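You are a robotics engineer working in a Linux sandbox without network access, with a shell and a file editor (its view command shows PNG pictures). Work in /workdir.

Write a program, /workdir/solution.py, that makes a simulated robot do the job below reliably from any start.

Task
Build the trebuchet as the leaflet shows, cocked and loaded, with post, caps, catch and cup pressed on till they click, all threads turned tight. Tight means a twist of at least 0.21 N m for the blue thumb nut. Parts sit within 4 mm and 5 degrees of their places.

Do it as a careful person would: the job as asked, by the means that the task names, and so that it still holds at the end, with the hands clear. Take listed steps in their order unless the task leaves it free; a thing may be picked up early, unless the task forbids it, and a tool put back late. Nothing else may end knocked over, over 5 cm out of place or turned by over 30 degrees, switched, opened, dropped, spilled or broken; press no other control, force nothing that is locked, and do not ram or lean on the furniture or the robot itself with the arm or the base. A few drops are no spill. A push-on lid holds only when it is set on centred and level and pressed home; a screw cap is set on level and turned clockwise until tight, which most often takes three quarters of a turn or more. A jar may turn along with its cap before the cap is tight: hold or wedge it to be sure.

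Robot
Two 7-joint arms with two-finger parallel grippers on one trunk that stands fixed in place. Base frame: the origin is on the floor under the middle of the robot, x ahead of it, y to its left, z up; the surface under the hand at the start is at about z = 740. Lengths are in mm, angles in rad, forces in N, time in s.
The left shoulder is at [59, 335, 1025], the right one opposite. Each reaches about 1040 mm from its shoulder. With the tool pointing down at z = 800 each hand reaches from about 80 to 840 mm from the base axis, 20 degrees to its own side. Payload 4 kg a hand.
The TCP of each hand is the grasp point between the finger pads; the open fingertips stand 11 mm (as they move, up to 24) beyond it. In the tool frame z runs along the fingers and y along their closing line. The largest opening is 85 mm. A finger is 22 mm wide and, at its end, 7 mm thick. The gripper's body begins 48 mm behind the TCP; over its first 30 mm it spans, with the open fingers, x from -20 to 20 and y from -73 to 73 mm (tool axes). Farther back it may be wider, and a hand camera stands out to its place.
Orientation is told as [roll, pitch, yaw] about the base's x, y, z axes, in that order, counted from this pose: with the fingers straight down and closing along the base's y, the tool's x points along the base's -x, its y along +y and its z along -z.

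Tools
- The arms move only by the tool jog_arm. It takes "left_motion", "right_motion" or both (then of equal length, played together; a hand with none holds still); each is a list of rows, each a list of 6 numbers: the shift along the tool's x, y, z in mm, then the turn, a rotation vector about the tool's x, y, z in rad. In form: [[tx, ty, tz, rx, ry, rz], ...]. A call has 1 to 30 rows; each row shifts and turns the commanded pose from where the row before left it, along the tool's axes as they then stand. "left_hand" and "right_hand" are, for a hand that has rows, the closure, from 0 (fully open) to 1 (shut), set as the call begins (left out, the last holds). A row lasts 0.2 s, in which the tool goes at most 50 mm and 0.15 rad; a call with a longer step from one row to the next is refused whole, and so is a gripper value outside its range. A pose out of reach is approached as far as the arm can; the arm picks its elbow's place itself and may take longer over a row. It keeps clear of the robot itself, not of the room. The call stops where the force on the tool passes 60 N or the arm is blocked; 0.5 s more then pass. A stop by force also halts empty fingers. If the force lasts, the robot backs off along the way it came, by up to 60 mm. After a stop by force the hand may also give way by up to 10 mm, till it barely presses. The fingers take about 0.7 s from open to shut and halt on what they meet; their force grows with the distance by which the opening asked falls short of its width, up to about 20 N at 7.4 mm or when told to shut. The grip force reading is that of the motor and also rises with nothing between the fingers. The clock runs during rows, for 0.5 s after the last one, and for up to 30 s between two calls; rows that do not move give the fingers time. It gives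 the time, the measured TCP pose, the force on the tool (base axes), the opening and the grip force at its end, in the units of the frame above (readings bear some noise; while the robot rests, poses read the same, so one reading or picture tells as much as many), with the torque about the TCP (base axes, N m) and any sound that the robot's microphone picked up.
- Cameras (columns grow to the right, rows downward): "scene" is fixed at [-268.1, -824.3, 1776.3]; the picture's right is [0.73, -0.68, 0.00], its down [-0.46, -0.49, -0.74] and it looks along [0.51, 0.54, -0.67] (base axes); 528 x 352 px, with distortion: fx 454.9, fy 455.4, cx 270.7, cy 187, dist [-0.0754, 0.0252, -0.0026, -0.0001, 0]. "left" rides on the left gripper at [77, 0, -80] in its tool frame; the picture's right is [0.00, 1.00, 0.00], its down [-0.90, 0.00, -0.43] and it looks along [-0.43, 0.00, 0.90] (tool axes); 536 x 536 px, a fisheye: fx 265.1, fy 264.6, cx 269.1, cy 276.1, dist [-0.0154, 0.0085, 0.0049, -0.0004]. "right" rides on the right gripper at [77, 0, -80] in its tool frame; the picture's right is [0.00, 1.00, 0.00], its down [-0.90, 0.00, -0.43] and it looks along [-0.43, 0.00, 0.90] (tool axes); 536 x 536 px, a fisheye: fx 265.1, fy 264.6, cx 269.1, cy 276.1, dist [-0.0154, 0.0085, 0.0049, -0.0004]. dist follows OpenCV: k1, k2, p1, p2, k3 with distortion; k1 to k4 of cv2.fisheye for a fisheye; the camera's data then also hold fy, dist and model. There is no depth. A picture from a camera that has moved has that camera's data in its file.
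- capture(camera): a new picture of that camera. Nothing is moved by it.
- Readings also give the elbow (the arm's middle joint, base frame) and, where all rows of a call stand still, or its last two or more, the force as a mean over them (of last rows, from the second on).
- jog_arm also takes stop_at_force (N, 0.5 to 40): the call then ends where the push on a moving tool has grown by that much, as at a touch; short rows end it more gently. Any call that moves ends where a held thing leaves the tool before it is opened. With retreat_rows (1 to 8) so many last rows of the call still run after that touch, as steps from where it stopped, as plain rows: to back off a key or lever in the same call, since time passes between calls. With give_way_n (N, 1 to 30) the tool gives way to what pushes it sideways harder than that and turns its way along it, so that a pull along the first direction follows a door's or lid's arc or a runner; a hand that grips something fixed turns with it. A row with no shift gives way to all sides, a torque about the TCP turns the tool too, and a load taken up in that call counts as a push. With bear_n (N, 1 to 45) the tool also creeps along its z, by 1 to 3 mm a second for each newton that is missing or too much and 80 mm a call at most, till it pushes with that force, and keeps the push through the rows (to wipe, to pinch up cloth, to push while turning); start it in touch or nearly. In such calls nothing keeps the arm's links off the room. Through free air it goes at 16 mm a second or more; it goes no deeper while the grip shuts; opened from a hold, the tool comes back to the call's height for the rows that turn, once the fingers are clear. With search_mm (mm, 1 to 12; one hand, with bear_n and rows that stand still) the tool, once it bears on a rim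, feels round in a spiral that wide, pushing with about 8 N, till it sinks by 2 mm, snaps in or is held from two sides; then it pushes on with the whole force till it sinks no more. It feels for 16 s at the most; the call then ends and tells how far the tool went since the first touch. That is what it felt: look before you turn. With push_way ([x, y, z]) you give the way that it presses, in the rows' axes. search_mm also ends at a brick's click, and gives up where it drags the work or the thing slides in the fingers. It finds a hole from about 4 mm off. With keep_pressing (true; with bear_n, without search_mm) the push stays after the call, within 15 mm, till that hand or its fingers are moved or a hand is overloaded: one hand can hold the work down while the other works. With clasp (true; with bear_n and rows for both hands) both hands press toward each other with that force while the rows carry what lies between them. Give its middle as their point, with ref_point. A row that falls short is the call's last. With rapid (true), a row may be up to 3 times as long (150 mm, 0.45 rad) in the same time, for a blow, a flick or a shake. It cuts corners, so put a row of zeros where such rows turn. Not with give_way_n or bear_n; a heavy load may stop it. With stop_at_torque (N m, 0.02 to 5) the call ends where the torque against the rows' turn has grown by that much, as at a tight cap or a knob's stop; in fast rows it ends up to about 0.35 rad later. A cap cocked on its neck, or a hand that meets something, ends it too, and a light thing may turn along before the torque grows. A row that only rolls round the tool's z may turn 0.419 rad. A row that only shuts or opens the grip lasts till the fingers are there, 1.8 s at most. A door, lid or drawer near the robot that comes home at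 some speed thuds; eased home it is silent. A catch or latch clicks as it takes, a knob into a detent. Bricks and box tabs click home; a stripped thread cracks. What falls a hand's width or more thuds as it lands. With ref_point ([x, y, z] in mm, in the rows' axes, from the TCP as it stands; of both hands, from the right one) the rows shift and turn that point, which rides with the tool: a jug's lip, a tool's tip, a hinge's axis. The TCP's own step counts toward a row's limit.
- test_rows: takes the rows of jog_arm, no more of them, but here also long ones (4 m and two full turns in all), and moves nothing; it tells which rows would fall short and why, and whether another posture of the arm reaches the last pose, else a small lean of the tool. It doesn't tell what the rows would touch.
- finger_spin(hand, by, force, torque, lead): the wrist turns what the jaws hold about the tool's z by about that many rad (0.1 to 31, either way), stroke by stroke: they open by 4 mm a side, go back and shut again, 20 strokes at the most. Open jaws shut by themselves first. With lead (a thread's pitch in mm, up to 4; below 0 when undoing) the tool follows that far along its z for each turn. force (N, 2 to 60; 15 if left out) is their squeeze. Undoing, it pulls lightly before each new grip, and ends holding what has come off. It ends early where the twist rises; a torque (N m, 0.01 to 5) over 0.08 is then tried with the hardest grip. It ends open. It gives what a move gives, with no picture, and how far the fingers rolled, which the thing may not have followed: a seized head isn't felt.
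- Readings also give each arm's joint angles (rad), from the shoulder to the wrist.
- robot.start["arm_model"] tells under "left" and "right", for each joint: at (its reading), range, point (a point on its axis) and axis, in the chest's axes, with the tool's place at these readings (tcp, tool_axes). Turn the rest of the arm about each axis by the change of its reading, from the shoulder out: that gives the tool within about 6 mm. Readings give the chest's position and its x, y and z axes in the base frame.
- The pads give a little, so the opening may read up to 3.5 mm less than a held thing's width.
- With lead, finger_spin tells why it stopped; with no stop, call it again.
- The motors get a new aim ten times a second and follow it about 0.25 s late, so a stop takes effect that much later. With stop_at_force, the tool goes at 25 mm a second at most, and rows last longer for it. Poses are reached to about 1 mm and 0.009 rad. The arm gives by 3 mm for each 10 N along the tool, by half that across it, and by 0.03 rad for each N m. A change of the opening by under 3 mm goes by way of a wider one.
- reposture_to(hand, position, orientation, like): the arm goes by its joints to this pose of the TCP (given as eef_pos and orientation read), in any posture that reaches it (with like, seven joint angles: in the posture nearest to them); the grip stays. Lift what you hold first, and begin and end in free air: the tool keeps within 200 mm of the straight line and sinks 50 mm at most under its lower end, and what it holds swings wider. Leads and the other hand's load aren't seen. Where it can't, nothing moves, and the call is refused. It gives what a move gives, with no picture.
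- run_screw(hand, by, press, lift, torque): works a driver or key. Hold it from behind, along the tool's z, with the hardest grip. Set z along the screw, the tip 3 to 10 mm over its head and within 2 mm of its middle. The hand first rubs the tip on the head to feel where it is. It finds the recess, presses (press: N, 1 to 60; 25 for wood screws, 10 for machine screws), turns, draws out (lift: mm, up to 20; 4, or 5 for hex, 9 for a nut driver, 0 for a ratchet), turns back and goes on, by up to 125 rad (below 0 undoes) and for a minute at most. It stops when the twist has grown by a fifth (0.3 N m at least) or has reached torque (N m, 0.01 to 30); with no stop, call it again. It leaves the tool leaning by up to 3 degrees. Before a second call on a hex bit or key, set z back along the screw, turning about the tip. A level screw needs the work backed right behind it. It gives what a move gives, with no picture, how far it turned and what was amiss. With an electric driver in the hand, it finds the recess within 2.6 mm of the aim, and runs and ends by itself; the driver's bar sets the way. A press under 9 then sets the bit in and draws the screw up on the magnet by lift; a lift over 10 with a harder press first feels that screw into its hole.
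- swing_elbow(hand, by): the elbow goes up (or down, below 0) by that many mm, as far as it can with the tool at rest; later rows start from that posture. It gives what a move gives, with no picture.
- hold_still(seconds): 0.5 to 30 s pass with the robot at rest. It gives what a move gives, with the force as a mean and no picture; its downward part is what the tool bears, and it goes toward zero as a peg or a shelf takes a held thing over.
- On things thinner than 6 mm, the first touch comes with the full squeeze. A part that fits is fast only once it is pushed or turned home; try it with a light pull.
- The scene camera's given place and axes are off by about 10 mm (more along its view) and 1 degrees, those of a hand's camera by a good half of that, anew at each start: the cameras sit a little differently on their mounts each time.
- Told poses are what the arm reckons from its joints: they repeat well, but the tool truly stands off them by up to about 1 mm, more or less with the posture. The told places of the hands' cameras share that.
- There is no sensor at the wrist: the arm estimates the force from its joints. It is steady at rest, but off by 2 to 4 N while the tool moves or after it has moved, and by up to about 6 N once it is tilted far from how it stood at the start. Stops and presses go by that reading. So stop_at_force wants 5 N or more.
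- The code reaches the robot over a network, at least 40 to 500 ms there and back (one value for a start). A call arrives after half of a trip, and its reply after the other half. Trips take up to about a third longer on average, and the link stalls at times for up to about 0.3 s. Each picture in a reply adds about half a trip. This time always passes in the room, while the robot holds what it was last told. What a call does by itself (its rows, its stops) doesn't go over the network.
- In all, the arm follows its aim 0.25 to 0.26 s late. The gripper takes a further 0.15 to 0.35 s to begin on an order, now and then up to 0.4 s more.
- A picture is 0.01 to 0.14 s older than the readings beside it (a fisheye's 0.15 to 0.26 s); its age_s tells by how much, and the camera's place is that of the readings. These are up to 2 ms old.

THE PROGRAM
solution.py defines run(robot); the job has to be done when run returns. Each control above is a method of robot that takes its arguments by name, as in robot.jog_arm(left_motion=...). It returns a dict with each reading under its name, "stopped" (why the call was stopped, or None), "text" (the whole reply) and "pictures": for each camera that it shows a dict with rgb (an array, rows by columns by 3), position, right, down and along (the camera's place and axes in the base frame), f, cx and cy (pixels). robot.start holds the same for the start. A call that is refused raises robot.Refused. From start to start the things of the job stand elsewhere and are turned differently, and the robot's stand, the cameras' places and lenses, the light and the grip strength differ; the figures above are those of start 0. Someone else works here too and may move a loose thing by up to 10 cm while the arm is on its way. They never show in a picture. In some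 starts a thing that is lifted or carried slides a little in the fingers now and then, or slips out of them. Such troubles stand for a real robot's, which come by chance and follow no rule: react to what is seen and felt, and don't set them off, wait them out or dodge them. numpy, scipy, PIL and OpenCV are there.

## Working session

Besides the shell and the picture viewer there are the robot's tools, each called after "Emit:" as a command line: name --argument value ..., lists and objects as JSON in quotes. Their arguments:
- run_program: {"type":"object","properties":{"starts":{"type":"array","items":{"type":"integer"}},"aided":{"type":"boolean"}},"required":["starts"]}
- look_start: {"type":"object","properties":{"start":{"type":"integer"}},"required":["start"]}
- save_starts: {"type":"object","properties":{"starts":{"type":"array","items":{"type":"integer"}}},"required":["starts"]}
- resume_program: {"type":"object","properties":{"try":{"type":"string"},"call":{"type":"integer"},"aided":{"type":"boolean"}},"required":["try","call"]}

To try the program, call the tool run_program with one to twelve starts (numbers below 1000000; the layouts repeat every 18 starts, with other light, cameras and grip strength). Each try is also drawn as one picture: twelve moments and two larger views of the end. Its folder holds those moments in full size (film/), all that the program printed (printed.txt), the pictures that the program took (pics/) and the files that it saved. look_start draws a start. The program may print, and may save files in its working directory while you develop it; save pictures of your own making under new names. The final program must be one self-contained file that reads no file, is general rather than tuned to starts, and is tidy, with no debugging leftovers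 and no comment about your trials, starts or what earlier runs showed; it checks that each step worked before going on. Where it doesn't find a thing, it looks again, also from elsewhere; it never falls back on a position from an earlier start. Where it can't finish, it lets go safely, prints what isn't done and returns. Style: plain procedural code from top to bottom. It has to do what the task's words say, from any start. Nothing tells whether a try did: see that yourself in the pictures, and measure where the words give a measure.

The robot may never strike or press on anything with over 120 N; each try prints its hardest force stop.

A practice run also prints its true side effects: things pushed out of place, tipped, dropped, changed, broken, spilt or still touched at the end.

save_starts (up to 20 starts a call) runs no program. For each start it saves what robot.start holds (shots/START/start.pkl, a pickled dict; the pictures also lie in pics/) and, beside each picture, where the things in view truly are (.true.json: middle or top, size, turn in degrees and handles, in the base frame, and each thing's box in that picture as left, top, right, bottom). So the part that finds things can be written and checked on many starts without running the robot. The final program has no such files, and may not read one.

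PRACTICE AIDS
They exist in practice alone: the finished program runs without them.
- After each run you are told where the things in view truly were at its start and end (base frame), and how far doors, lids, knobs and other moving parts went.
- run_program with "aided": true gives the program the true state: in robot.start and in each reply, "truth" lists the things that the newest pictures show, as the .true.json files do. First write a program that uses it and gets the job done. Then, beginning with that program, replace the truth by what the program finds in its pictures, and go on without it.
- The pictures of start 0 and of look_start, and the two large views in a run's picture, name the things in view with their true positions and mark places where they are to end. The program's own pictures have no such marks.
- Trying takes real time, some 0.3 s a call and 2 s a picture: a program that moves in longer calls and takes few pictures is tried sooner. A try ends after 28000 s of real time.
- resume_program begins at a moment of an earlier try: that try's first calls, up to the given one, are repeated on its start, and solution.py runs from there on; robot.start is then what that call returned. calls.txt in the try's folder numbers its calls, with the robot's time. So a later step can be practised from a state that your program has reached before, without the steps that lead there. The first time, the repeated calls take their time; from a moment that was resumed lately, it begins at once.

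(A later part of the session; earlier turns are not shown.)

Emit:
run_program --starts '[37,38,39,40,43,44,45,46,47,48,49,50]' --aided true

```text
start 37: the program ran to its end; ended at 1213 s after 458 calls; force stops 0; side effects: none; picture: runs/029_start37/film.png
truly, at the start (base frame, mm): trebuchet base middle [557.0, -50.0, 759.0], turned -90.0 degrees; ballast block middle [446.0, -51.0, 755.0], turned 100.0 degrees; ballast block middle [426.0, -387.0, 755.0], turned -11.0 degrees; tower frame middle [574.0, 298.0, 830.0], turned -90.0 degrees; tower frame middle [644.0, 298.0, 830.0], turned -90.0 degrees; cross tie middle [484.0, 227.0, 744.0], turned -143.0 degrees; cross tie middle [438.0, 100.0, 744.0], turned -84.0 degrees; throwing arm middle [699.0, -9.0, 779.0], turned -88.0 degrees; counterweight disc middle [722.0, -350.0, 744.0], turned -97.0 degrees; counterweight disc middle [420.0, -171.0, 744.0], turned -1.0 degrees; counterweight disc middle [448.0, -271.0, 744.0], turned 116.0 degrees; contest ball middle [589.0, -413.0, 766.0], turned -51.0 degrees; bearing cap middle [476.0, 344.0, 747.0], turned -167.0 degrees; bearing cap middle [736.0, 169.0, 747.0], turned 29.0 degrees; catch post middle [441.0, 8.0, 817.0], turned 76.0 degrees; arm catch middle [533.0, 423.0, 754.0], turned -172.0 degrees
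truly, at the end (base frame, mm): trebuchet base middle [557.0, -50.0, 759.0], turned -90.0 degrees; ballast block middle [557.0, 98.0, 770.0], turned -90.0 degrees; ballast block middle [557.0, -196.0, 770.0], turned 89.0 degrees; tower frame middle [522.0, 0.0, 835.0], turned 90.0 degrees; tower frame middle [592.0, 0.0, 835.0], turned 90.0 degrees; cross tie middle [557.0, -51.0, 789.0], turned 179.0 degrees; cross tie middle [557.0, 52.0, 789.0], turned 0.0 degrees; throwing arm middle [558.0, -65.0, 928.0], turned -90.0 degrees; counterweight disc middle [558.0, 65.0, 935.0], turned -163.0 degrees; counterweight disc middle [559.0, 64.0, 917.0], turned -121.0 degrees; counterweight disc middle [558.0, 65.0, 926.0], turned 56.0 degrees; contest ball middle [558.0, -200.0, 954.0], turned 128.0 degrees; bearing cap middle [592.0, 0.0, 913.0], turned -90.0 degrees; bearing cap middle [522.0, 0.0, 913.0], turned 90.0 degrees; catch post middle [557.0, -145.0, 832.0], turned -90.0 degrees; arm catch middle [557.0, -145.0, 914.0], turned -90.0 degrees

[890s c400 v80]   judge nut 1 1 q0.67 [556.1  64.9 947.2] y-165 t0.1 
[890s c400 v80] IS_SEATED True
[904s c404 v81]   seat [ 0.2  1.6 -0.2] base moved [ 1.3 -0.2] 
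[907s c405 v81]   down free [ 0.9 -0.5 -0.9] r0.1 F [-0.1 -1.6  2.7]
[971s c406 v81]    > finger_spin {'hand': 'left', 'by': 20.0, 'force': 20, 'lead': 1.25, 'torque': 0.25} fingers rolled: 15.184 | strokes: 6
[1031s c407 v81]    > finger_spin {'hand': 'left', 'by': 20.0, 'force': 20, 'lead': 1.25, 'torque': 0.25} fingers rolled: 12.566 | strokes: 5
[1096s c408 v81]    > finger_spin {'hand': 'left', 'by': 20.0, 'force': 20, 'lead': 1.25, 'torque': 0.25} fingers rolled: 10.105 | strokes: 6 | stopped: the twist at the wrist rose to the torque asked for
[1110s c409 v81]    > finger_spin {'hand': 'left', 'by': 3.0, 'force': 60, 'lead': 1.25, 'torque': 0.29} fingers rolled: 0.035 | strokes: 2 | stopped: the twist at the wrist rose to the torque asked for
[1116s c414 v82]   seat [ 0.   2.  -0.2] base moved [ 0. -0.] 
[1116s c414 v82]   judge nut 1 1 q0.67 [559.7  65.2 939.6] y-90 t0.1 
[1116s c414 v82] IS_SEATED True
[1116s c414 v82] TIGHTEN True
[1116s c414 v82] TAKE cup right cost0.0 w48.6 tips[0. 0. 6.] [ 723.2 -222.3  767.4] y-30 t0.0 
[1131s c418 v83]   judge cup 1 1 q0.95 [ 723.8 -222.6  740. ] y150 t0.0 
[1136s c420 v83]   down free [-0.5 -0.6 -0.1] r0.2 F [ 0.6 -1.5  0.1]
[1145s c425 v84]   taken 48.4 [ 0.   0.  -0.4]
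[1152s c428 v85]   inhand s0.91 [-0.1  0.1  0.5] [-0.7 -0.3  0. ] 
[1157s c430 v85]    > jog_arm {'stop_at_force': 6} heard: snap
[1157s c430 v85]   down free [ 0.3 -0.2  0.1] r0.1 F [-1.1 -0.1  3.4]
[1164s c435 v86]   judge cup 1 1 q0.93 [ 557.5 -200.5  909.2] y-90 t0.3 
[1164s c435 v86] IS_SEATED True
[1164s c435 v86] TAKE ball right cost0.2 w51.5 tips[ 0.  0. 15.] [ 589.1 -413.3  775.7] y-90 t0.0 
[1174s c439 v87]   judge ball 1 1 q0.72 [ 588.9 -412.6  739.8] y91 t0.0 err[-0.1  0.4 -0.2]
[1180s c441 v87]   down free [-0.1 -0.1 -0.3] r0.3 F [ 1.  -1.5 -2. ]
[1188s c446 v88]   taken 51.6 [-0.6  0.  -0.5]
[1197s c450 v89]   inhand s0.83 [ 0.5  0.3 -1.3] [ 0.1 -0.1  0. ] err[-0.4  0.6  0.9] tilt1
[1197s c450 v89]   seat [ 0.3  1.5 -0. ] base moved [ 0.1 -0.1] 
[1202s c452 v89]   down free [ 0.6  0.3 -0.1] r0.5 F [ 0.2 -0.1  2.9]
[1208s c457 v90]   seat [0.3 1.5 0.1] base moved [-0.1  0. ] 
[1208s c457 v90]   judge ball 1 1 q0.79 [ 557.7 -200.2  928.2] y-90 t0.4 err[-0.3 -0.2  0.2] tilt1
[1208s c457 v90] IS_SEATED True
The trebuchet is built.
real 1926 cpu 89 sim 1212.6 looks 90

start 38: the program ran to its end; ended at 1038 s after 438 calls; force stops 0; side effects: none; picture: runs/029_start38/film.png
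truly, at the start (base frame, mm): trebuchet base middle [564.0, -58.0, 759.0], turned -91.0 degrees; ballast block middle [525.0, -438.0, 755.0], turned -12.0 degrees; ballast block middle [474.0, -296.0, 755.0], turned 112.0 degrees; tower frame middle [581.0, 272.0, 830.0], turned -97.0 degrees; tower frame middle [650.0, 264.0, 830.0], turned -97.0 degrees; cross tie middle [510.0, 425.0, 744.0], turned -7.0 degrees; cross tie middle [388.0, 254.0, 744.0], turned 124.0 degrees; throwing arm middle [708.0, -53.0, 779.0], turned -89.0 degrees; counterweight disc middle [431.0, -31.0, 744.0], turned -22.0 degrees; counterweight disc middle [708.0, -300.0, 744.0], turned 159.0 degrees; counterweight disc middle [573.0, -365.0, 744.0], turned 148.0 degrees; contest ball middle [414.0, -115.0, 766.0], turned 163.0 degrees; bearing cap middle [492.0, 255.0, 747.0], turned 141.0 degrees; bearing cap middle [799.0, 216.0, 747.0], turned 41.0 degrees; catch post middle [752.0, 348.0, 817.0], turned 98.0 degrees; arm catch middle [446.0, 132.0, 754.0], turned -112.0 degrees
truly, at the end (base frame, mm): trebuchet base middle [564.0, -58.0, 759.0], turned -91.0 degrees; ballast block middle [562.0, -204.0, 770.0], turned 89.0 degrees; ballast block middle [568.0, 89.0, 770.0], turned 89.0 degrees; tower frame middle [600.0, -9.0, 835.0], turned 89.0 degrees; tower frame middle [530.0, -7.0, 835.0], turned 89.0 degrees; cross tie middle [566.0, 43.0, 789.0], turned -1.0 degrees; cross tie middle [564.0, -59.0, 789.0], turned -1.0 degrees; throwing arm middle [564.0, -73.0, 928.0], turned -91.0 degrees; counterweight disc middle [566.0, 56.0, 917.0], turned 172.0 degrees; counterweight disc middle [566.0, 57.0, 935.0], turned 98.0 degrees; counterweight disc middle [566.0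, 56.0, 926.0], turned -63.0 degrees; contest ball middle [562.0, -208.0, 954.0], turned 71.0 degrees; bearing cap middle [600.0, -9.0, 913.0], turned -91.0 degrees; bearing cap middle [530.0, -7.0, 913.0], turned 89.0 degrees; catch post middle [562.0, -153.0, 832.0], turned 89.0 degrees; arm catch middle [562.0, -153.0, 914.0], turned 89.0 degrees

[733s c381 v77]   judge nut 1 1 q0.85 [567.3  55.9 947.8] y-91 t0.1 
[733s c381 v77] IS_SEATED True
[747s c386 v78]   down free [-0.1  0.3 -0.1] r0.4 F [ 0.8 -0.8 -0.8]
[811s c387 v78]    > finger_spin {'hand': 'left', 'by': 20.0, 'force': 20, 'lead': 1.25, 'torque': 0.25} fingers rolled: 15.01 | strokes: 6
[871s c388 v78]    > finger_spin {'hand': 'left', 'by': 20.0, 'force': 20, 'lead': 1.25, 'torque': 0.25} fingers rolled: 12.741 | strokes: 5
[935s c389 v78]    > finger_spin {'hand': 'left', 'by': 20.0, 'force': 20, 'lead': 1.25, 'torque': 0.25} fingers rolled: 10.105 | strokes: 6 | stopped: the twist at the wrist rose to the torque asked for
[949s c390 v78]    > finger_spin {'hand': 'left', 'by': 3.0, 'force': 60, 'lead': 1.25, 'torque': 0.29} fingers rolled: 0.035 | strokes: 2 | stopped: the twist at the wrist rose to the torque asked for
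[954s c395 v79]   judge nut 1 1 q0.60 [565.7  56.1 939.7] y-91 t0.1 
[954s c395 v79] IS_SEATED True
[954s c395 v79] TIGHTEN True
[954s c395 v79] TAKE cup right cost0.0 w48.6 tips[0. 0. 6.] [ 429.  -215.5  767.4] y-75 t0.0 
[970s c400 v80]   judge cup 1 1 q0.98 [ 428.6 -215.1  740. ] y105 t0.0 
[976s c402 v80]   down free [0.8 0.5 0.1] r0.3 F [-1.2  2.1  0.6]
[983s c407 v81]   taken 48.3 [-0.3  0.  -0.2]
[991s c410 v82]   inhand s0.84 [-0.4  0.4 -0.3] [ 0.7 -0.1 -0. ] 
[991s c410 v82]   seat [-0.6  1.5 -0.2] base moved [-0.5  0.6] 
[996s c412 v82]    > jog_arm {'stop_at_force': 6} heard: snap | stopped in row 10 (right hand): the force on the tool changed by as much as was asked; the commanded pose now lies on the row's line, as far along as the tool got
[996s c412 v82]   down TOUCH [0.2 0.5 0.6] r0.2 F [0.1 1.5 2. ]
[1001s c417 v83]   judge cup 1 1 q0.96 [ 562.5 -209.4  909.2] y-91 t0.3 
[1001s c417 v83] IS_SEATED True
[1001s c417 v83] TAKE ball right cost0.2 w51.5 tips[ 0.  0. 15.] [ 413.8 -116.1  775.7] y-180 t0.0 
[1007s c420 v84]   judge ball 1 1 q0.58 [ 414.2 -115.7  739.8] y0 t0.0 err[ 0.2 -0.7 -0.2]
[1011s c422 v84]   down free [0.4 0.3 0.2] r0.3 F [-0.6  1.4  1.5]
[1018s c427 v85]   taken 51.6 [-1.1  0.  -0.7]
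[1024s c430 v86]   inhand s0.75 [ 0.8  0.4 -1.8] [ 0.1 -0.1  0. ] err[ 0.1 -0.   1.8]
[1024s c430 v86]   seat [-0.5  1.4 -0.1] base moved [0.1 0.4] 
[1029s c432 v86]   down free [0.  0.6 0.7] r0.6 F [0.1 3.2 3.4]
[1034s c437 v87]   judge ball 1 1 q0.82 [ 562.6 -209.   928. ] y-91 t0.1 err[ 0.6 -1.  -0. ] tilt1
[1034s c437 v87] IS_SEATED True
The trebuchet is built.
real 1696 cpu 84 sim 1037.5 looks 87

start 39: the program ran to its end; ended at 1066 s after 433 calls; force stops 0; side effects: none; picture: runs/029_start39/film.png
truly, at the start (base frame, mm): trebuchet base middle [595.0, 8.0, 759.0], turned -86.0 degrees; ballast block middle [768.0, -166.0, 755.0], turned 36.0 degrees; ballast block middle [437.0, -362.0, 755.0], turned -151.0 degrees; tower frame middle [675.0, 363.0, 830.0], turned -75.0 degrees; tower frame middle [742.0, 381.0, 830.0], turned -75.0 degrees; cross tie middle [472.0, 281.0, 744.0], turned 51.0 degrees; cross tie middle [590.0, 404.0, 744.0], turned 89.0 degrees; throwing arm middle [745.0, 50.0, 779.0], turned -91.0 degrees; counterweight disc middle [476.0, -61.0, 744.0], turned 92.0 degrees; counterweight disc middle [613.0, -253.0, 744.0], turned -65.0 degrees; counterweight disc middle [788.0, -285.0, 744.0], turned -21.0 degrees; contest ball middle [710.0, -347.0, 766.0], turned 81.0 degrees; bearing cap middle [473.0, 387.0, 747.0], turned 110.0 degrees; bearing cap middle [445.0, 184.0, 747.0], turned -9.0 degrees; catch post middle [476.0, 84.0, 817.0], turned -39.0 degrees; arm catch middle [452.0, 4.0, 754.0], turned 18.0 degrees
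truly, at the end (base frame, mm): trebuchet base middle [595.0, 8.0, 759.0], turned -87.0 degrees; ballast block middle [586.0, 155.0, 770.0], turned 93.0 degrees; ballast block middle [604.0, -138.0, 770.0], turned -86.0 degrees; tower frame middle [627.0, 60.0, 835.0], turned -87.0 degrees; tower frame middle [557.0, 55.0, 835.0], turned -86.0 degrees; cross tie middle [589.0, 109.0, 789.0], turned -176.0 degrees; cross tie middle [595.0, 7.0, 789.0], turned 4.0 degrees; throwing arm middle [596.0, -7.0, 928.0], turned -86.0 degrees; counterweight disc middle [586.0, 123.0, 917.0], turned -24.0 degrees; counterweight disc middle [586.0, 123.0, 926.0], turned -15.0 degrees; counterweight disc middle [586.0, 122.0, 935.0], turned -32.0 degrees; contest ball middle [606.0, -142.0, 954.0], turned -97.0 degrees; bearing cap middle [557.0, 55.0, 913.0], turned 94.0 degrees; bearing cap middle [627.0, 60.0, 913.0], turned 93.0 degrees; catch post middle [601.0, -87.0, 832.0], turned -87.0 degrees; arm catch middle [601.0, -87.0, 914.0], turned -87.0 degrees
.4 F [-1.6 -0.4  4.5]
[750s c374 v75]   judge nut 1 1 q0.97 [587.8 123.4 947.3] y-146 t0.0 
[750s c374 v75] IS_SEATED True
[766s c379 v76]   down free [-0.9  0.1 -0.1] r0.3 F [-1.1 -1.   1.7]
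[830s c380 v76]    > finger_spin {'hand': 'left', 'by': 20.0, 'force': 20, 'lead': 1.25, 'torque': 0.25} fingers rolled: 15.184 | strokes: 6
[890s c381 v76]    > finger_spin {'hand': 'left', 'by': 20.0, 'force': 20, 'lead': 1.25, 'torque': 0.25} fingers rolled: 12.566 | strokes: 5
[955s c382 v76]    > finger_spin {'hand': 'left', 'by': 20.0, 'force': 20, 'lead': 1.25, 'torque': 0.25} fingers rolled: 9.931 | strokes: 6 | stopped: the twist at the wrist rose to the torque asked for
[968s c383 v76]    > finger_spin {'hand': 'left', 'by': 3.0, 'force': 60, 'lead': 1.25, 'torque': 0.29} fingers rolled: 0.035 | strokes: 2 | stopped: the twist at the wrist rose to the torque asked for
[974s c388 v77]   seat [-0.5 -1.7 -0.7] base moved [0.3 0.5] 
[974s c388 v77]   judge nut 1 1 q0.78 [586.  122.7 939.1] y-87 t0.0 
[974s c388 v77] IS_SEATED True
[974s c388 v77] TIGHTEN True
[974s c388 v77] TAKE cup right cost0.0 w48.6 tips[0. 0. 6.] [ 480.7 -242.8  767.4] y-75 t0.0 
[990s c393 v78]   judge cup 1 1 q0.96 [ 480.3 -243.4  740. ] y104 t0.0 
[994s c395 v78]   down free [-0.1 -0.3 -0.1] r0.2 F [-0.6 -0.5  1.9]
[1002s c400 v79]   taken 48.3 [ 0.2  0.  -0. ]
[1010s c403 v80]   inhand s0.90 [-0.1  0.4  0.3] [ 0.  -0.1 -0. ] 
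[1010s c403 v80]   seat [ 1.2  1.8 -0.2] base moved [-0.2 -0.6] 
[1014s c405 v80]    > jog_arm {'stop_at_force': 6} heard: snap
[1014s c405 v80]   down free [-0.2  0.2  0.3] r0.3 F [-1.7 -2.   6. ]
[1020s c410 v81]   judge cup 1 1 q0.96 [ 605.6 -141.8  909.2] y-86 t0.1 
[1020s c410 v81] IS_SEATED True
[1020s c410 v81] TAKE ball right cost0.2 w51.5 tips[ 0.  0. 15.] [ 710.7 -346.2  775.7] y-90 t0.0 
[1030s c414 v82]   judge ball 1 1 q0.67 [ 710.1 -346.   739.8] y91 t0.0 err[ 0.1  1.  -0.2]
[1035s c416 v82]   down free [ 0.4 -0.7 -0.2] r0.4 F [-1.7 -1.   1.8]
[1042s c421 v83]   taken 51.7 [ 0.2  0.  -0.9]
[1051s c425 v84]   inhand s0.78 [ 1.2  0.5 -1.2] [ 0.1 -0.1 -0. ] err[0.7 0.5 1. ] tilt1
[1051s c425 v84]   seat [ 0.5  1.7 -0.1] base moved [ 0.1 -0.4] 
[1056s c427 v84]   down free [0.8 0.3 0.1] r0.1 F [-1.  -1.3  4.8]
[1062s c432 v85]   seat [-0.   2.5 -0.1] base moved [0.1 0.2] 
[1062s c432 v85]   judge ball 1 1 q0.87 [ 606.3 -141.5  927.9] y-86 t0.0 err[ 0.3  0.5 -0.1]
[1062s c432 v85] IS_SEATED True
The trebuchet is built.
real 1730 cpu 78 sim 1065.7 looks 85

start 40: the program ran to its end; ended at 1220 s after 478 calls; force stops 0; side effects: none; picture: runs/029_start40/film.png
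truly, at the start (base frame, mm): trebuchet base middle [519.0, -87.0, 759.0], turned -89.0 degrees; ballast block middle [398.0, -313.0, 755.0], turned 58.0 degrees; ballast block middle [427.0, -406.0, 755.0], turned -124.0 degrees; tower frame middle [593.0, 265.0, 830.0], turned -99.0 degrees; tower frame middle [662.0, 253.0, 830.0], turned -99.0 degrees; cross tie middle [465.0, 150.0, 744.0], turned -135.0 degrees; cross tie middle [416.0, 301.0, 744.0], turned -113.0 degrees; throwing arm middle [656.0, -78.0, 779.0], turned -90.0 degrees; counterweight disc middle [735.0, -436.0, 744.0], turned -140.0 degrees; counterweight disc middle [537.0, -528.0, 744.0], turned 53.0 degrees; counterweight disc middle [363.0, -235.0, 744.0], turned 37.0 degrees; contest ball middle [518.0, -359.0, 766.0], turned -137.0 degrees; bearing cap middle [399.0, -61.0, 747.0], turned 169.0 degrees; bearing cap middle [472.0, 412.0, 747.0], turned 130.0 degrees; catch post middle [419.0, 75.0, 817.0], turned 136.0 degrees; arm catch middle [390.0, -137.0, 754.0], turned -133.0 degrees
truly, at the end (base frame, mm): trebuchet base middle [519.0, -86.0, 759.0], turned -89.0 degrees; ballast block middle [517.0, 60.0, 770.0], turned -89.0 degrees; ballast block middle [521.0, -233.0, 770.0], turned -89.0 degrees; tower frame middle [553.0, -36.0, 835.0], turned 91.0 degrees; tower frame middle [483.0, -37.0, 835.0], turned 91.0 degrees; cross tie middle [519.0, -88.0, 789.0], turned -179.0 degrees; cross tie middle [517.0, 15.0, 789.0], turned -179.0 degrees; throwing arm middle [519.0, -101.0, 928.0], turned -89.0 degrees; counterweight disc middle [516.0, 28.0, 935.0], turned 56.0 degrees; counterweight disc middle [516.0, 29.0, 917.0], turned -110.0 degrees; counterweight disc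 middle [516.0, 28.0, 926.0], turned -82.0 degrees; contest ball middle [522.0, -236.0, 954.0], turned 43.0 degrees; bearing cap middle [483.0, -37.0, 913.0], turned -89.0 degrees; bearing cap middle [553.0, -36.0, 913.0], turned -89.0 degrees; catch post middle [520.0, -181.0, 832.0], turned 90.0 degrees; arm catch middle [520.0, -181.0, 914.0], turned 91.0 degrees
-0.3]
[886s c411 v81]   inhand s0.61 [ 0.1  0.2 -0.1] [ 0.2 -0.2 -0. ] 
[890s c413 v81]   down free [-0.1  0.7 -0.3] r0.3 F [ 0.3 -0.2  3.3]
[896s c418 v82]   judge nut 1 1 q0.67 [516.7  28.6 961.1] y-59 t0.1 
[896s c418 v82] IS_SEATED True
[915s c424 v83]   down free [-0.4 -0.5  0.6] r0.2 F [0.5 0.6 2. ]
[978s c425 v83]    > finger_spin {'hand': 'left', 'by': 20.0, 'force': 20, 'lead': 1.25, 'torque': 0.25} fingers rolled: 15.359 | strokes: 6
[1038s c426 v83]    > finger_spin {'hand': 'left', 'by': 20.0, 'force': 20, 'lead': 1.25, 'torque': 0.25} fingers rolled: 12.566 | strokes: 5
[1104s c427 v83]    > finger_spin {'hand': 'left', 'by': 20.0, 'force': 20, 'lead': 1.25, 'torque': 0.25} fingers rolled: 9.652 | strokes: 6 | stopped: the twist at the wrist rose to the torque asked for
[1117s c428 v83]    > finger_spin {'hand': 'left', 'by': 3.0, 'force': 60, 'lead': 1.25, 'torque': 0.29} fingers rolled: 0.035 | strokes: 2 | stopped: the twist at the wrist rose to the torque asked for
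[1123s c433 v84]   judge nut 1 1 q0.80 [515.   29.  939.3] y-89 t0.1 
[1123s c433 v84] IS_SEATED True
[1123s c433 v84] TIGHTEN True
[1123s c433 v84] TAKE cup right cost0.0 w48.6 tips[0. 0. 6.] [ 424.1 -498.3  767.4] y-75 t0.0 
[1139s c438 v85]   judge cup 1 1 q0.97 [ 424.2 -497.5  740. ] y105 t0.0 
[1144s c440 v85]   down free [-0.2  0.3 -0.5] r0.3 F [ 1.5 -0.5  1.2]
[1152s c445 v86]   taken 48.3 [-0.1  0.   0.4]
[1161s c448 v87]   inhand s0.91 [ 0.1  0.1 -0. ] [-0.5 -0.4  0. ] 
[1166s c450 v87]    > jog_arm {'stop_at_force': 6} heard: snap
[1166s c450 v87]   down free [0.1 0.5 0.6] r0.2 F [ 0.3 -0.1  5. ]
[1172s c455 v88]   judge cup 1 1 q0.93 [ 522.1 -236.6  909.2] y-89 t0.3 
[1172s c455 v88] IS_SEATED True
[1172s c455 v88] TAKE ball right cost0.2 w51.5 tips[ 0.  0. 15.] [ 517.8 -359.5  775.7] y-90 t0.0 
[1182s c459 v89]   judge ball 1 1 q0.63 [ 517.7 -358.8  739.8] y91 t0.0 err[-0.3  0.2 -0.2]
[1187s c461 v89]   down free [ 0.5 -0.1 -0.3] r0.5 F [1.6 1.4 1.3]
[1195s c466 v90]   taken 51.5 [-0.1  0.  -0.2]
[1204s c470 v91]   inhand s0.79 [ 0.6  0.2 -1.7] [ 0.1 -0.1 -0. ] err[-0.1  0.9  1.5]
[1204s c470 v91]   seat [-0.3  1.5 -0.1] base moved [-0.1 -0. ] 
[1210s c472 v91]   down TOUCH [-0.3  0.2  0.8] r0.4 F [-0.4 -1.2  2.3]
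[1215s c477 v92]   seat [ 0.1  1.5 -0.2] base moved [ 0.2 -0.4] 
[1215s c477 v92]   judge ball 1 1 q0.81 [ 521.7 -236.5  927.9] y-89 t0.3 err[-0.3 -0.5 -0.1] tilt1
[1215s c477 v92] IS_SEATED True
The trebuchet is built.
real 1915 cpu 92 sim 1219.4 looks 92

start 43: the program ran to its end; ended at 1079 s after 443 calls; force stops 0; side effects: none; picture: runs/029_start43/film.png
truly, at the start (base frame, mm): trebuchet base middle [589.0, -103.0, 759.0], turned -94.0 degrees; ballast block middle [493.0, -392.0, 755.0], turned -15.0 degrees; ballast block middle [595.0, -333.0, 755.0], turned 11.0 degrees; tower frame middle [683.0, 255.0, 830.0], turned -100.0 degrees; tower frame middle [752.0, 243.0, 830.0], turned -100.0 degrees; cross tie middle [480.0, 153.0, 744.0], turned 153.0 degrees; cross tie middle [481.0, 27.0, 744.0], turned 84.0 degrees; throwing arm middle [749.0, -78.0, 779.0], turned -89.0 degrees; counterweight disc middle [773.0, -434.0, 744.0], turned -74.0 degrees; counterweight disc middle [454.0, -494.0, 744.0], turned -79.0 degrees; counterweight disc middle [465.0, -134.0, 744.0], turned -174.0 degrees; contest ball middle [555.0, -501.0, 766.0], turned -142.0 degrees; bearing cap middle [573.0, 244.0, 747.0], turned 64.0 degrees; bearing cap middle [629.0, 415.0, 747.0], turned -136.0 degrees; catch post middle [493.0, 223.0, 817.0], turned -43.0 degrees; arm catch middle [568.0, 179.0, 754.0], turned -90.0 degrees
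truly, at the end (base frame, mm): trebuchet base middle [589.0, -103.0, 759.0], turned -94.0 degrees; ballast block middle [580.0, -249.0, 770.0], turned 86.0 degrees; ballast block middle [600.0, 43.0, 770.0], turned 86.0 degrees; tower frame middle [628.0, -55.0, 835.0], turned 86.0 degrees; tower frame middle [558.0, -51.0, 835.0], turned -94.0 degrees; cross tie middle [589.0, -104.0, 789.0], turned 176.0 degrees; cross tie middle [596.0, -3.0, 789.0], turned 176.0 degrees; throwing arm middle [589.0, -118.0, 928.0], turned -93.0 degrees; counterweight disc middle [597.0, 12.0, 935.0], turned -136.0 degrees; counterweight disc middle [597.0, 12.0, 926.0], turned 128.0 degrees; counterweight disc middle [597.0, 12.0, 917.0], turned 63.0 degrees; contest ball middle [581.0, -253.0, 954.0], turned 34.0 degrees; bearing cap middle [628.0, -55.0, 913.0], turned -95.0 degrees; bearing cap middle [558.0, -51.0, 913.0], turned -94.0 degrees; catch post middle [583.0, -198.0, 832.0], turned -94.0 degrees; arm catch middle [583.0, -198.0, 914.0], turned -94.0 degrees
 -0.1  0. ] 
[766s c379 v76]   down free [ 0.2  0.1 -0.6] r0.3 F [0.1 1.  2.1]
[771s c384 v77]   judge nut 1 1 q0.66 [596.8  11.6 947.5] y-19 t0.0 
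[771s c384 v77] IS_SEATED True
[785s c389 v78]   down free [-0.5 -0.8 -0.3] r0.2 F [ 1.9 -0.5 -1.5]
[848s c390 v78]    > finger_spin {'hand': 'left', 'by': 20.0, 'force': 20, 'lead': 1.25, 'torque': 0.25} fingers rolled: 15.01 | strokes: 6
[921s c391 v78]    > finger_spin {'hand': 'left', 'by': 20.0, 'force': 20, 'lead': 1.25, 'torque': 0.25} fingers rolled: 15.708 | strokes: 6
[972s c392 v78]    > finger_spin {'hand': 'left', 'by': 20.0, 'force': 20, 'lead': 1.25, 'torque': 0.25} fingers rolled: 7.138 | strokes: 5 | stopped: the twist at the wrist rose to the torque asked for
[986s c393 v78]    > finger_spin {'hand': 'left', 'by': 3.0, 'force': 60, 'lead': 1.25, 'torque': 0.29} fingers rolled: 0.035 | strokes: 2 | stopped: the twist at the wrist rose to the torque asked for
[991s c398 v79]   judge nut 1 1 q0.66 [597.4  12.2 940. ] y-94 t0.1 
[991s c398 v79] IS_SEATED True
[991s c398 v79] TIGHTEN True
[991s c398 v79] TAKE cup right cost0.0 w48.6 tips[0. 0. 6.] [ 664.3 -520.3  767.4] y-90 t0.0 
[1007s c403 v80]   judge cup 1 1 q0.98 [ 664.4 -520.2  740. ] y90 t0.0 
[1012s c405 v80]   down free [ 0.3  0.5 -1. ] r0.2 F [-2.   2.9  0. ]
[1018s c410 v81]   taken 48.0 [-0.3  0.   0.1]
[1027s c414 v82]   inhand s0.81 [-0.5  0.3 -0.2] [ 0.8 -0.4 -0. ] 
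[1027s c414 v82]   seat [ 1.2  1.4 -0.1] base moved [-0.  -0.9] 
[1032s c416 v82]    > jog_arm {'stop_at_force': 6} heard: snap
[1032s c416 v82]   down free [-0.3  0.6  0.4] r0.3 F [-2.   1.7  4.2]
[1037s c421 v83]   judge cup 1 1 q0.97 [ 581.  -253.6  909.4] y-94 t0.3 
[1037s c421 v83] IS_SEATED True
[1037s c421 v83] TAKE ball right cost0.2 w51.5 tips[ 0.  0. 15.] [ 555.7 -502.2  775.7] y-90 t0.0 
[1045s c424 v84]   judge ball 1 1 q0.86 [ 555.7 -501.1  739.8] y90 t0.0 err[ 0.7 -0.1 -0.2]
[1050s c426 v84]   down free [-0.1  0.3 -0.4] r0.5 F [-0.4  1.3 -1.1]
[1056s c431 v85]   taken 51.5 [-0.3  0.   0. ]
[1065s c435 v86]   inhand s0.56 [ 0.2 -0.1 -0.1] [-0. -0. -0.] err[-0.  -0.3 -0.1] tilt1
[1065s c435 v86]   seat [-0.   1.5  0.1] base moved [ 0.1 -0.1] 
[1070s c437 v86]   down free [ 0.3  0.3 -0.9] r0.1 F [-1.5  1.5  1.5]
[1075s c442 v87]   seat [0.1 2.2 0.1] base moved [0.1 0.1] 
[1075s c442 v87]   judge ball 1 1 q0.85 [ 581.6 -253.3  928.2] y-94 t0.2 err[ 0.6 -0.3  0.2] tilt1
[1075s c442 v87] IS_SEATED True
The trebuchet is built.
real 1707 cpu 87 sim 1078.5 looks 87

start 44: the program ran to its end; ended at 1351 s after 636 calls; force stops 1, the hardest at 64 N; side effects: none; picture: runs/029_start44/film.png
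truly, at the start (base frame, mm): trebuchet base middle [571.0, 73.0, 759.0], turned -90.0 degrees; ballast block middle [725.0, -155.0, 755.0], turned -17.0 degrees; ballast block middle [379.0, -8.0, 755.0], turned -170.0 degrees; tower frame middle [607.0, 375.0, 830.0], turned -90.0 degrees; tower frame middle [677.0, 375.0, 830.0], turned -90.0 degrees; cross tie middle [539.0, 415.0, 744.0], turned -99.0 degrees; cross tie middle [430.0, 233.0, 744.0], turned 11.0 degrees; throwing arm middle [710.0, 40.0, 779.0], turned -87.0 degrees; counterweight disc middle [419.0, 70.0, 744.0], turned -111.0 degrees; counterweight disc middle [503.0, -161.0, 744.0], turned 8.0 degrees; counterweight disc middle [401.0, -373.0, 744.0], turned -141.0 degrees; contest ball middle [518.0, -379.0, 766.0], turned 163.0 degrees; bearing cap middle [663.0, 500.0, 747.0], turned -78.0 degrees; bearing cap middle [429.0, 137.0, 747.0], turned -87.0 degrees; catch post middle [429.0, 377.0, 817.0], turned -153.0 degrees; arm catch middle [410.0, 309.0, 754.0], turned -163.0 degrees
truly, at the end (base frame, mm): trebuchet base middle [625.0, 26.0, 759.0], turned -78.0 degrees; ballast block middle [592.0, 170.0, 770.0], turned -78.0 degrees; ballast block middle [656.0, -118.0, 770.0], turned -77.0 degrees; tower frame middle [610.0, 73.0, 848.0], turned 103.0 degrees; tower frame middle [648.0, 82.0, 835.0], turned 102.0 degrees; cross tie middle [496.0, 145.0, 744.0], turned 120.0 degrees; cross tie middle [467.0, 210.0, 744.0], turned 52.0 degrees; throwing arm middle [726.0, 42.0, 779.0], turned -86.0 degrees; counterweight disc middle [419.0, 70.0, 744.0], turned -111.0 degrees; counterweight disc middle [503.0, -161.0, 744.0], turned 8.0 degrees; counterweight disc middle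 [401.0, -373.0, 744.0], turned -141.0 degrees; contest ball middle [518.0, -379.0, 766.0], turned 163.0 degrees; bearing cap middle [663.0, 500.0, 747.0], turned -78.0 degrees; bearing cap middle [429.0, 137.0, 747.0], turned -87.0 degrees; catch post middle [429.0, 377.0, 817.0], turned -153.0 degrees; arm catch middle [410.0, 309.0, 754.0], turned -163.0 degrees
ce the first touch: [-9.0, 3.1, -4.1] | stops so far: 1, the hardest at 64 N
[1254s c593 v111]   press 8 {'search_mm': 3} [-9.1  3.2 -4.2] F [-9.9 -4.2  9.5]
[1257s c596 v112] TRUTH trebuchet base [587.  57. 760.] -91.0 0
[1257s c596 v112] TRUTH ballast block [584. -90. 770.] -91.0 0
[1257s c596 v112]   inhand s0.55 [0.1 0.4 3.3] [1.5 0.2 0.1] err[-1.8 -0.8 -1.5] tilt31
[1257s c596 v112]   seat [0. 0. 0.] base moved [0. 0.] NOFIT
[1261s c599 v113]   inhand s0.77 [-1.3  0.1 -1.6] [1.3 0.1 0.5] err[-3.9 -2.5  2.2] tilt49
[1261s c599 v113]   seat [0. 0. 0.] base moved [0. 0.] NOFIT
[1266s c602 v114] TRUTH trebuchet base [599.  32. 763.] -87.0 4
[1266s c602 v114] TRUTH ballast block [ 607. -114.  774.] -87.0 4
[1266s c602 v114]   inhand s0.58 [-2.9  0.4  3.7] [0.8 0.7 0.6] err[ 0.9  0.9 -0.8] tilt50
[1266s c602 v114]   seat [0. 0. 0.] base moved [0. 0.] NOFIT
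[1270s c604 v114]   down TOUCH [  8.5 -22.4  45.5] r46.2 F [-4.4 -3.7  3.3]
[1271s c605 v114]   press 8 {} [ 0.7 -0.5 -1.3] F [-5.  -4.7  5.8]
[1280s c606 v114]    > jog_arm {'bear_n': 8, 'search_mm': 3} the left tool went since the first touch: [-10.6, -5.2, -5.1] | stops so far: 1, the hardest at 64 N
[1280s c606 v114]   press 8 {'search_mm': 3} [-11.   -5.3  -5.1] F [ 0.3 -1.   2.9]
[1281s c607 v114] PUT False
[1285s c609 v114] PUT False
[1288s c610 v114]   down free [ -7.3   8.3 104.4] r46.4 F [-0.7 -1.6  1.5]
[1292s c613 v114] SET_DOWN None
[1293s c615 v115] TRUTH trebuchet base [625.  26. 759.] -78.0 0
[1293s c615 v115] TRUTH ballast block [ 656. -118.  770.] -77.0 0
[1293s c615 v115] TRUTH tower frame [648.  82. 835.] 102.0 0
[1293s c615 v115] TRUTH throwing arm [726.  42. 779.] -86.0 0
[1293s c615 v115]   seat [0. 0. 0.] base moved [0. 0.] NOFIT
[1293s c615 v115]   judge tie 1 1 q0.00 [576.8 137.2 779.4] y-1 t28.9 err[80.8 -7.8 39.5]
[1306s c620 v116]   judge tie 2 1 q0.00 [577.5 139.  779.4] y-1 t28.9 err[81.5 -6.  39.4]
[1306s c620 v116]   judge tie 2 5 q0.02 [578.5 140.  779.6] y-2 t52.1 err[82.5 -5.2 38.5]
[1306s c620 v116] IS_SEATED False
[1324s c630 v119]   judge tie 3 10 q0.96 [495.2 145.2 740.7] y120 t3.2 err[-1.1  0.1  1.3]
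[1324s c630 v119] SEEK None
[1324s c630 v119] TAKE tie left cost5.4 w14.0 tips[0.  0.  4.6] [455.2 217.4 769.3] y47 t10.9 
[1343s c634 v120]   judge tie 1 1 q0.55 [466.5 209.3 741. ] y-126 t10.3 err[-1.2 -0.3  1.5]
[1343s c634 v120]   NOT TAKEN 25.6 
Not done: tie, tie, post, arm, catch, cap, cap, disc, disc, disc, nut, cup, ball
real 2103 cpu 153 sim 1351.0 looks 120

start 45: the program ran to its end; ended at 1032 s after 466 calls; force stops 0; side effects: none; picture: runs/029_start45/film.png
truly, at the start (base frame, mm): trebuchet base middle [507.0, -140.0, 759.0], turned -89.0 degrees; ballast block middle [456.0, -448.0, 755.0], turned 169.0 degrees; ballast block middle [393.0, -258.0, 755.0], turned 179.0 degrees; tower frame middle [561.0, 174.0, 830.0], turned -88.0 degrees; tower frame middle [631.0, 176.0, 830.0], turned -88.0 degrees; cross tie middle [466.0, 309.0, 744.0], turned -85.0 degrees; cross tie middle [359.0, 41.0, 744.0], turned -122.0 degrees; throwing arm middle [652.0, -103.0, 779.0], turned -90.0 degrees; counterweight disc middle [620.0, -302.0, 744.0], turned -80.0 degrees; counterweight disc middle [414.0, -380.0, 744.0], turned -170.0 degrees; counterweight disc middle [499.0, -538.0, 744.0], turned -33.0 degrees; contest ball middle [383.0, -128.0, 766.0], turned 86.0 degrees; bearing cap middle [429.0, 62.0, 747.0], turned 167.0 degrees; bearing cap middle [730.0, 217.0, 747.0], turned 102.0 degrees; catch post middle [645.0, 303.0, 817.0], turned -121.0 degrees; arm catch middle [417.0, 140.0, 754.0], turned -148.0 degrees
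truly, at the end (base frame, mm): trebuchet base middle [507.0, -140.0, 759.0], turned -89.0 degrees; ballast block middle [510.0, -287.0, 770.0], turned -89.0 degrees; ballast block middle [505.0, 6.0, 770.0], turned -89.0 degrees; tower frame middle [471.0, -91.0, 835.0], turned -89.0 degrees; tower frame middle [542.0, -89.0, 835.0], turned -89.0 degrees; cross tie middle [505.0, -39.0, 789.0], turned -179.0 degrees; cross tie middle [507.0, -141.0, 789.0], turned -179.0 degrees; throwing arm middle [508.0, -155.0, 928.0], turned -88.0 degrees; counterweight disc middle [503.0, -25.0, 917.0], turned 12.0 degrees; counterweight disc middle [504.0, -25.0, 935.0], turned 27.0 degrees; counterweight disc middle [503.0, -25.0, 926.0], turned 165.0 degrees; contest ball middle [512.0, -290.0, 954.0], turned -3.0 degrees; bearing cap middle [471.0, -91.0, 913.0], turned 92.0 degrees; bearing cap middle [542.0, -89.0, 913.0], turned 91.0 degrees; catch post middle [509.0, -235.0, 832.0], turned 91.0 degrees; arm catch middle [509.0, -235.0, 914.0], turned 91.0 degrees
e [ 0.8 -0.2 -0.7] r0.1 F [0.8 0.2 1.3]
[829s c416 v83]    > finger_spin {'hand': 'right', 'by': 20.0, 'force': 20, 'lead': 1.25, 'torque': 0.25} fingers rolled: 16.406 | strokes: 6
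[890s c417 v83]    > finger_spin {'hand': 'right', 'by': 20.0, 'force': 20, 'lead': 1.25, 'torque': 0.25} fingers rolled: 12.566 | strokes: 5
[944s c418 v83]    > finger_spin {'hand': 'right', 'by': 20.0, 'force': 20, 'lead': 1.25, 'torque': 0.25} fingers rolled: 8.762 | strokes: 5 | stopped: the twist at the wrist rose to the torque asked for
[957s c419 v83]    > finger_spin {'hand': 'right', 'by': 3.0, 'force': 60, 'lead': 1.25, 'torque': 0.29} fingers rolled: 0.035 | strokes: 2 | stopped: the twist at the wrist rose to the torque asked for
[962s c424 v84]   seat [-1.1 -1.  -0.6] base moved [0.6 0.6] 
[962s c424 v84]   judge nut 1 1 q0.71 [503.7 -24.5 939.2] y-89 t0.1 
[962s c424 v84] IS_SEATED True
[962s c424 v84] TIGHTEN True
[962s c424 v84] TAKE cup right cost0.0 w48.6 tips[0. 0. 6.] [ 667.8 -379.4  767.4] y-89 t0.0 
[967s c427 v85]   judge cup 1 1 q0.96 [ 667.7 -379.4  740. ] y91 t0.0 
[972s c429 v85]   down free [-1.   0.5 -1. ] r0.2 F [ 0.1 -1.7  0.2]
[978s c434 v86]   taken 48.5 [-0.5  0.   0.2]
[987s c438 v87]   inhand s0.87 [0.3 0.  0. ] [-0.5 -0.2  0. ] 
[992s c440 v87]    > jog_arm {'stop_at_force': 6} heard: snap | stopped in row 10 (right hand): the force on the tool changed by as much as was asked; the commanded pose now lies on the row's line, as far along as the tool got
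[992s c440 v87]   down TOUCH [0.3 0.1 0.9] r0.4 F [-0.3 -0.4  0.8]
[996s c445 v88]   seat [-0.1  1.5 -0.4] base moved [0.  0.1] 
[996s c445 v88]   judge cup 1 1 q0.96 [ 511.8 -290.3  909. ] y-89 t0.3 
[996s c445 v88] IS_SEATED True
[996s c445 v88] TAKE ball right cost0.2 w51.5 tips[ 0.  0. 15.] [ 382.7 -127.9  775.7] y180 t0.0 
[1002s c448 v89]   judge ball 1 1 q0.66 [ 383.  -128.1  739.8] y0 t0.0 err[ 0.  -0.1 -0.2]
[1007s c450 v89]   down free [0.2 0.4 0.7] r0.3 F [-0.1 -0.7  0.5]
[1013s c455 v90]   taken 51.5 [-0.9  0.  -1. ]
[1020s c458 v91]   inhand s0.92 [ 0.3  0.3 -1.8] [ 0.1 -0.   0. ] err[0.2 0.6 1.5]
[1020s c458 v91]   seat [ 0.1  2.1 -0.2] base moved [ 0.1 -0.1] 
[1024s c460 v91]   down free [-0.1  0.4  0.6] r0.1 F [-2.   0.1  4.1]
[1029s c465 v92]   seat [-0.3  2.1 -0.3] base moved [0.  0.2] 
[1029s c465 v92]   judge ball 1 1 q0.83 [ 512.2 -289.9  927.8] y-89 t0.3 err[ 0.2  0.1 -0.2] tilt1
[1029s c465 v92] IS_SEATED True
The trebuchet is built.
real 1670 cpu 83 sim 1032.2 looks 92

start 46: the program ran to its end; ended at 1135 s after 436 calls; force stops 0; side effects: none; picture: runs/029_start46/film.png
truly, at the start (base frame, mm): trebuchet base middle [566.0, -73.0, 759.0], turned -92.0 degrees; ballast block middle [769.0, -446.0, 755.0], turned -105.0 degrees; ballast block middle [524.0, -306.0, 755.0], turned -86.0 degrees; tower frame middle [588.0, 259.0, 830.0], turned -87.0 degrees; tower frame middle [658.0, 262.0, 830.0], turned -87.0 degrees; cross tie middle [496.0, 171.0, 744.0], turned 116.0 degrees; cross tie middle [428.0, 138.0, 744.0], turned -95.0 degrees; throwing arm middle [702.0, -53.0, 779.0], turned -90.0 degrees; counterweight disc middle [415.0, -69.0, 744.0], turned -61.0 degrees; counterweight disc middle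 [486.0, -394.0, 744.0], turned -51.0 degrees; counterweight disc middle [710.0, -236.0, 744.0], turned -103.0 degrees; contest ball middle [634.0, -463.0, 766.0], turned -177.0 degrees; bearing cap middle [734.0, 358.0, 747.0], turned 122.0 degrees; bearing cap middle [521.0, 413.0, 747.0], turned -157.0 degrees; catch post middle [722.0, 181.0, 817.0], turned 27.0 degrees; arm catch middle [454.0, 2.0, 754.0], turned -28.0 degrees
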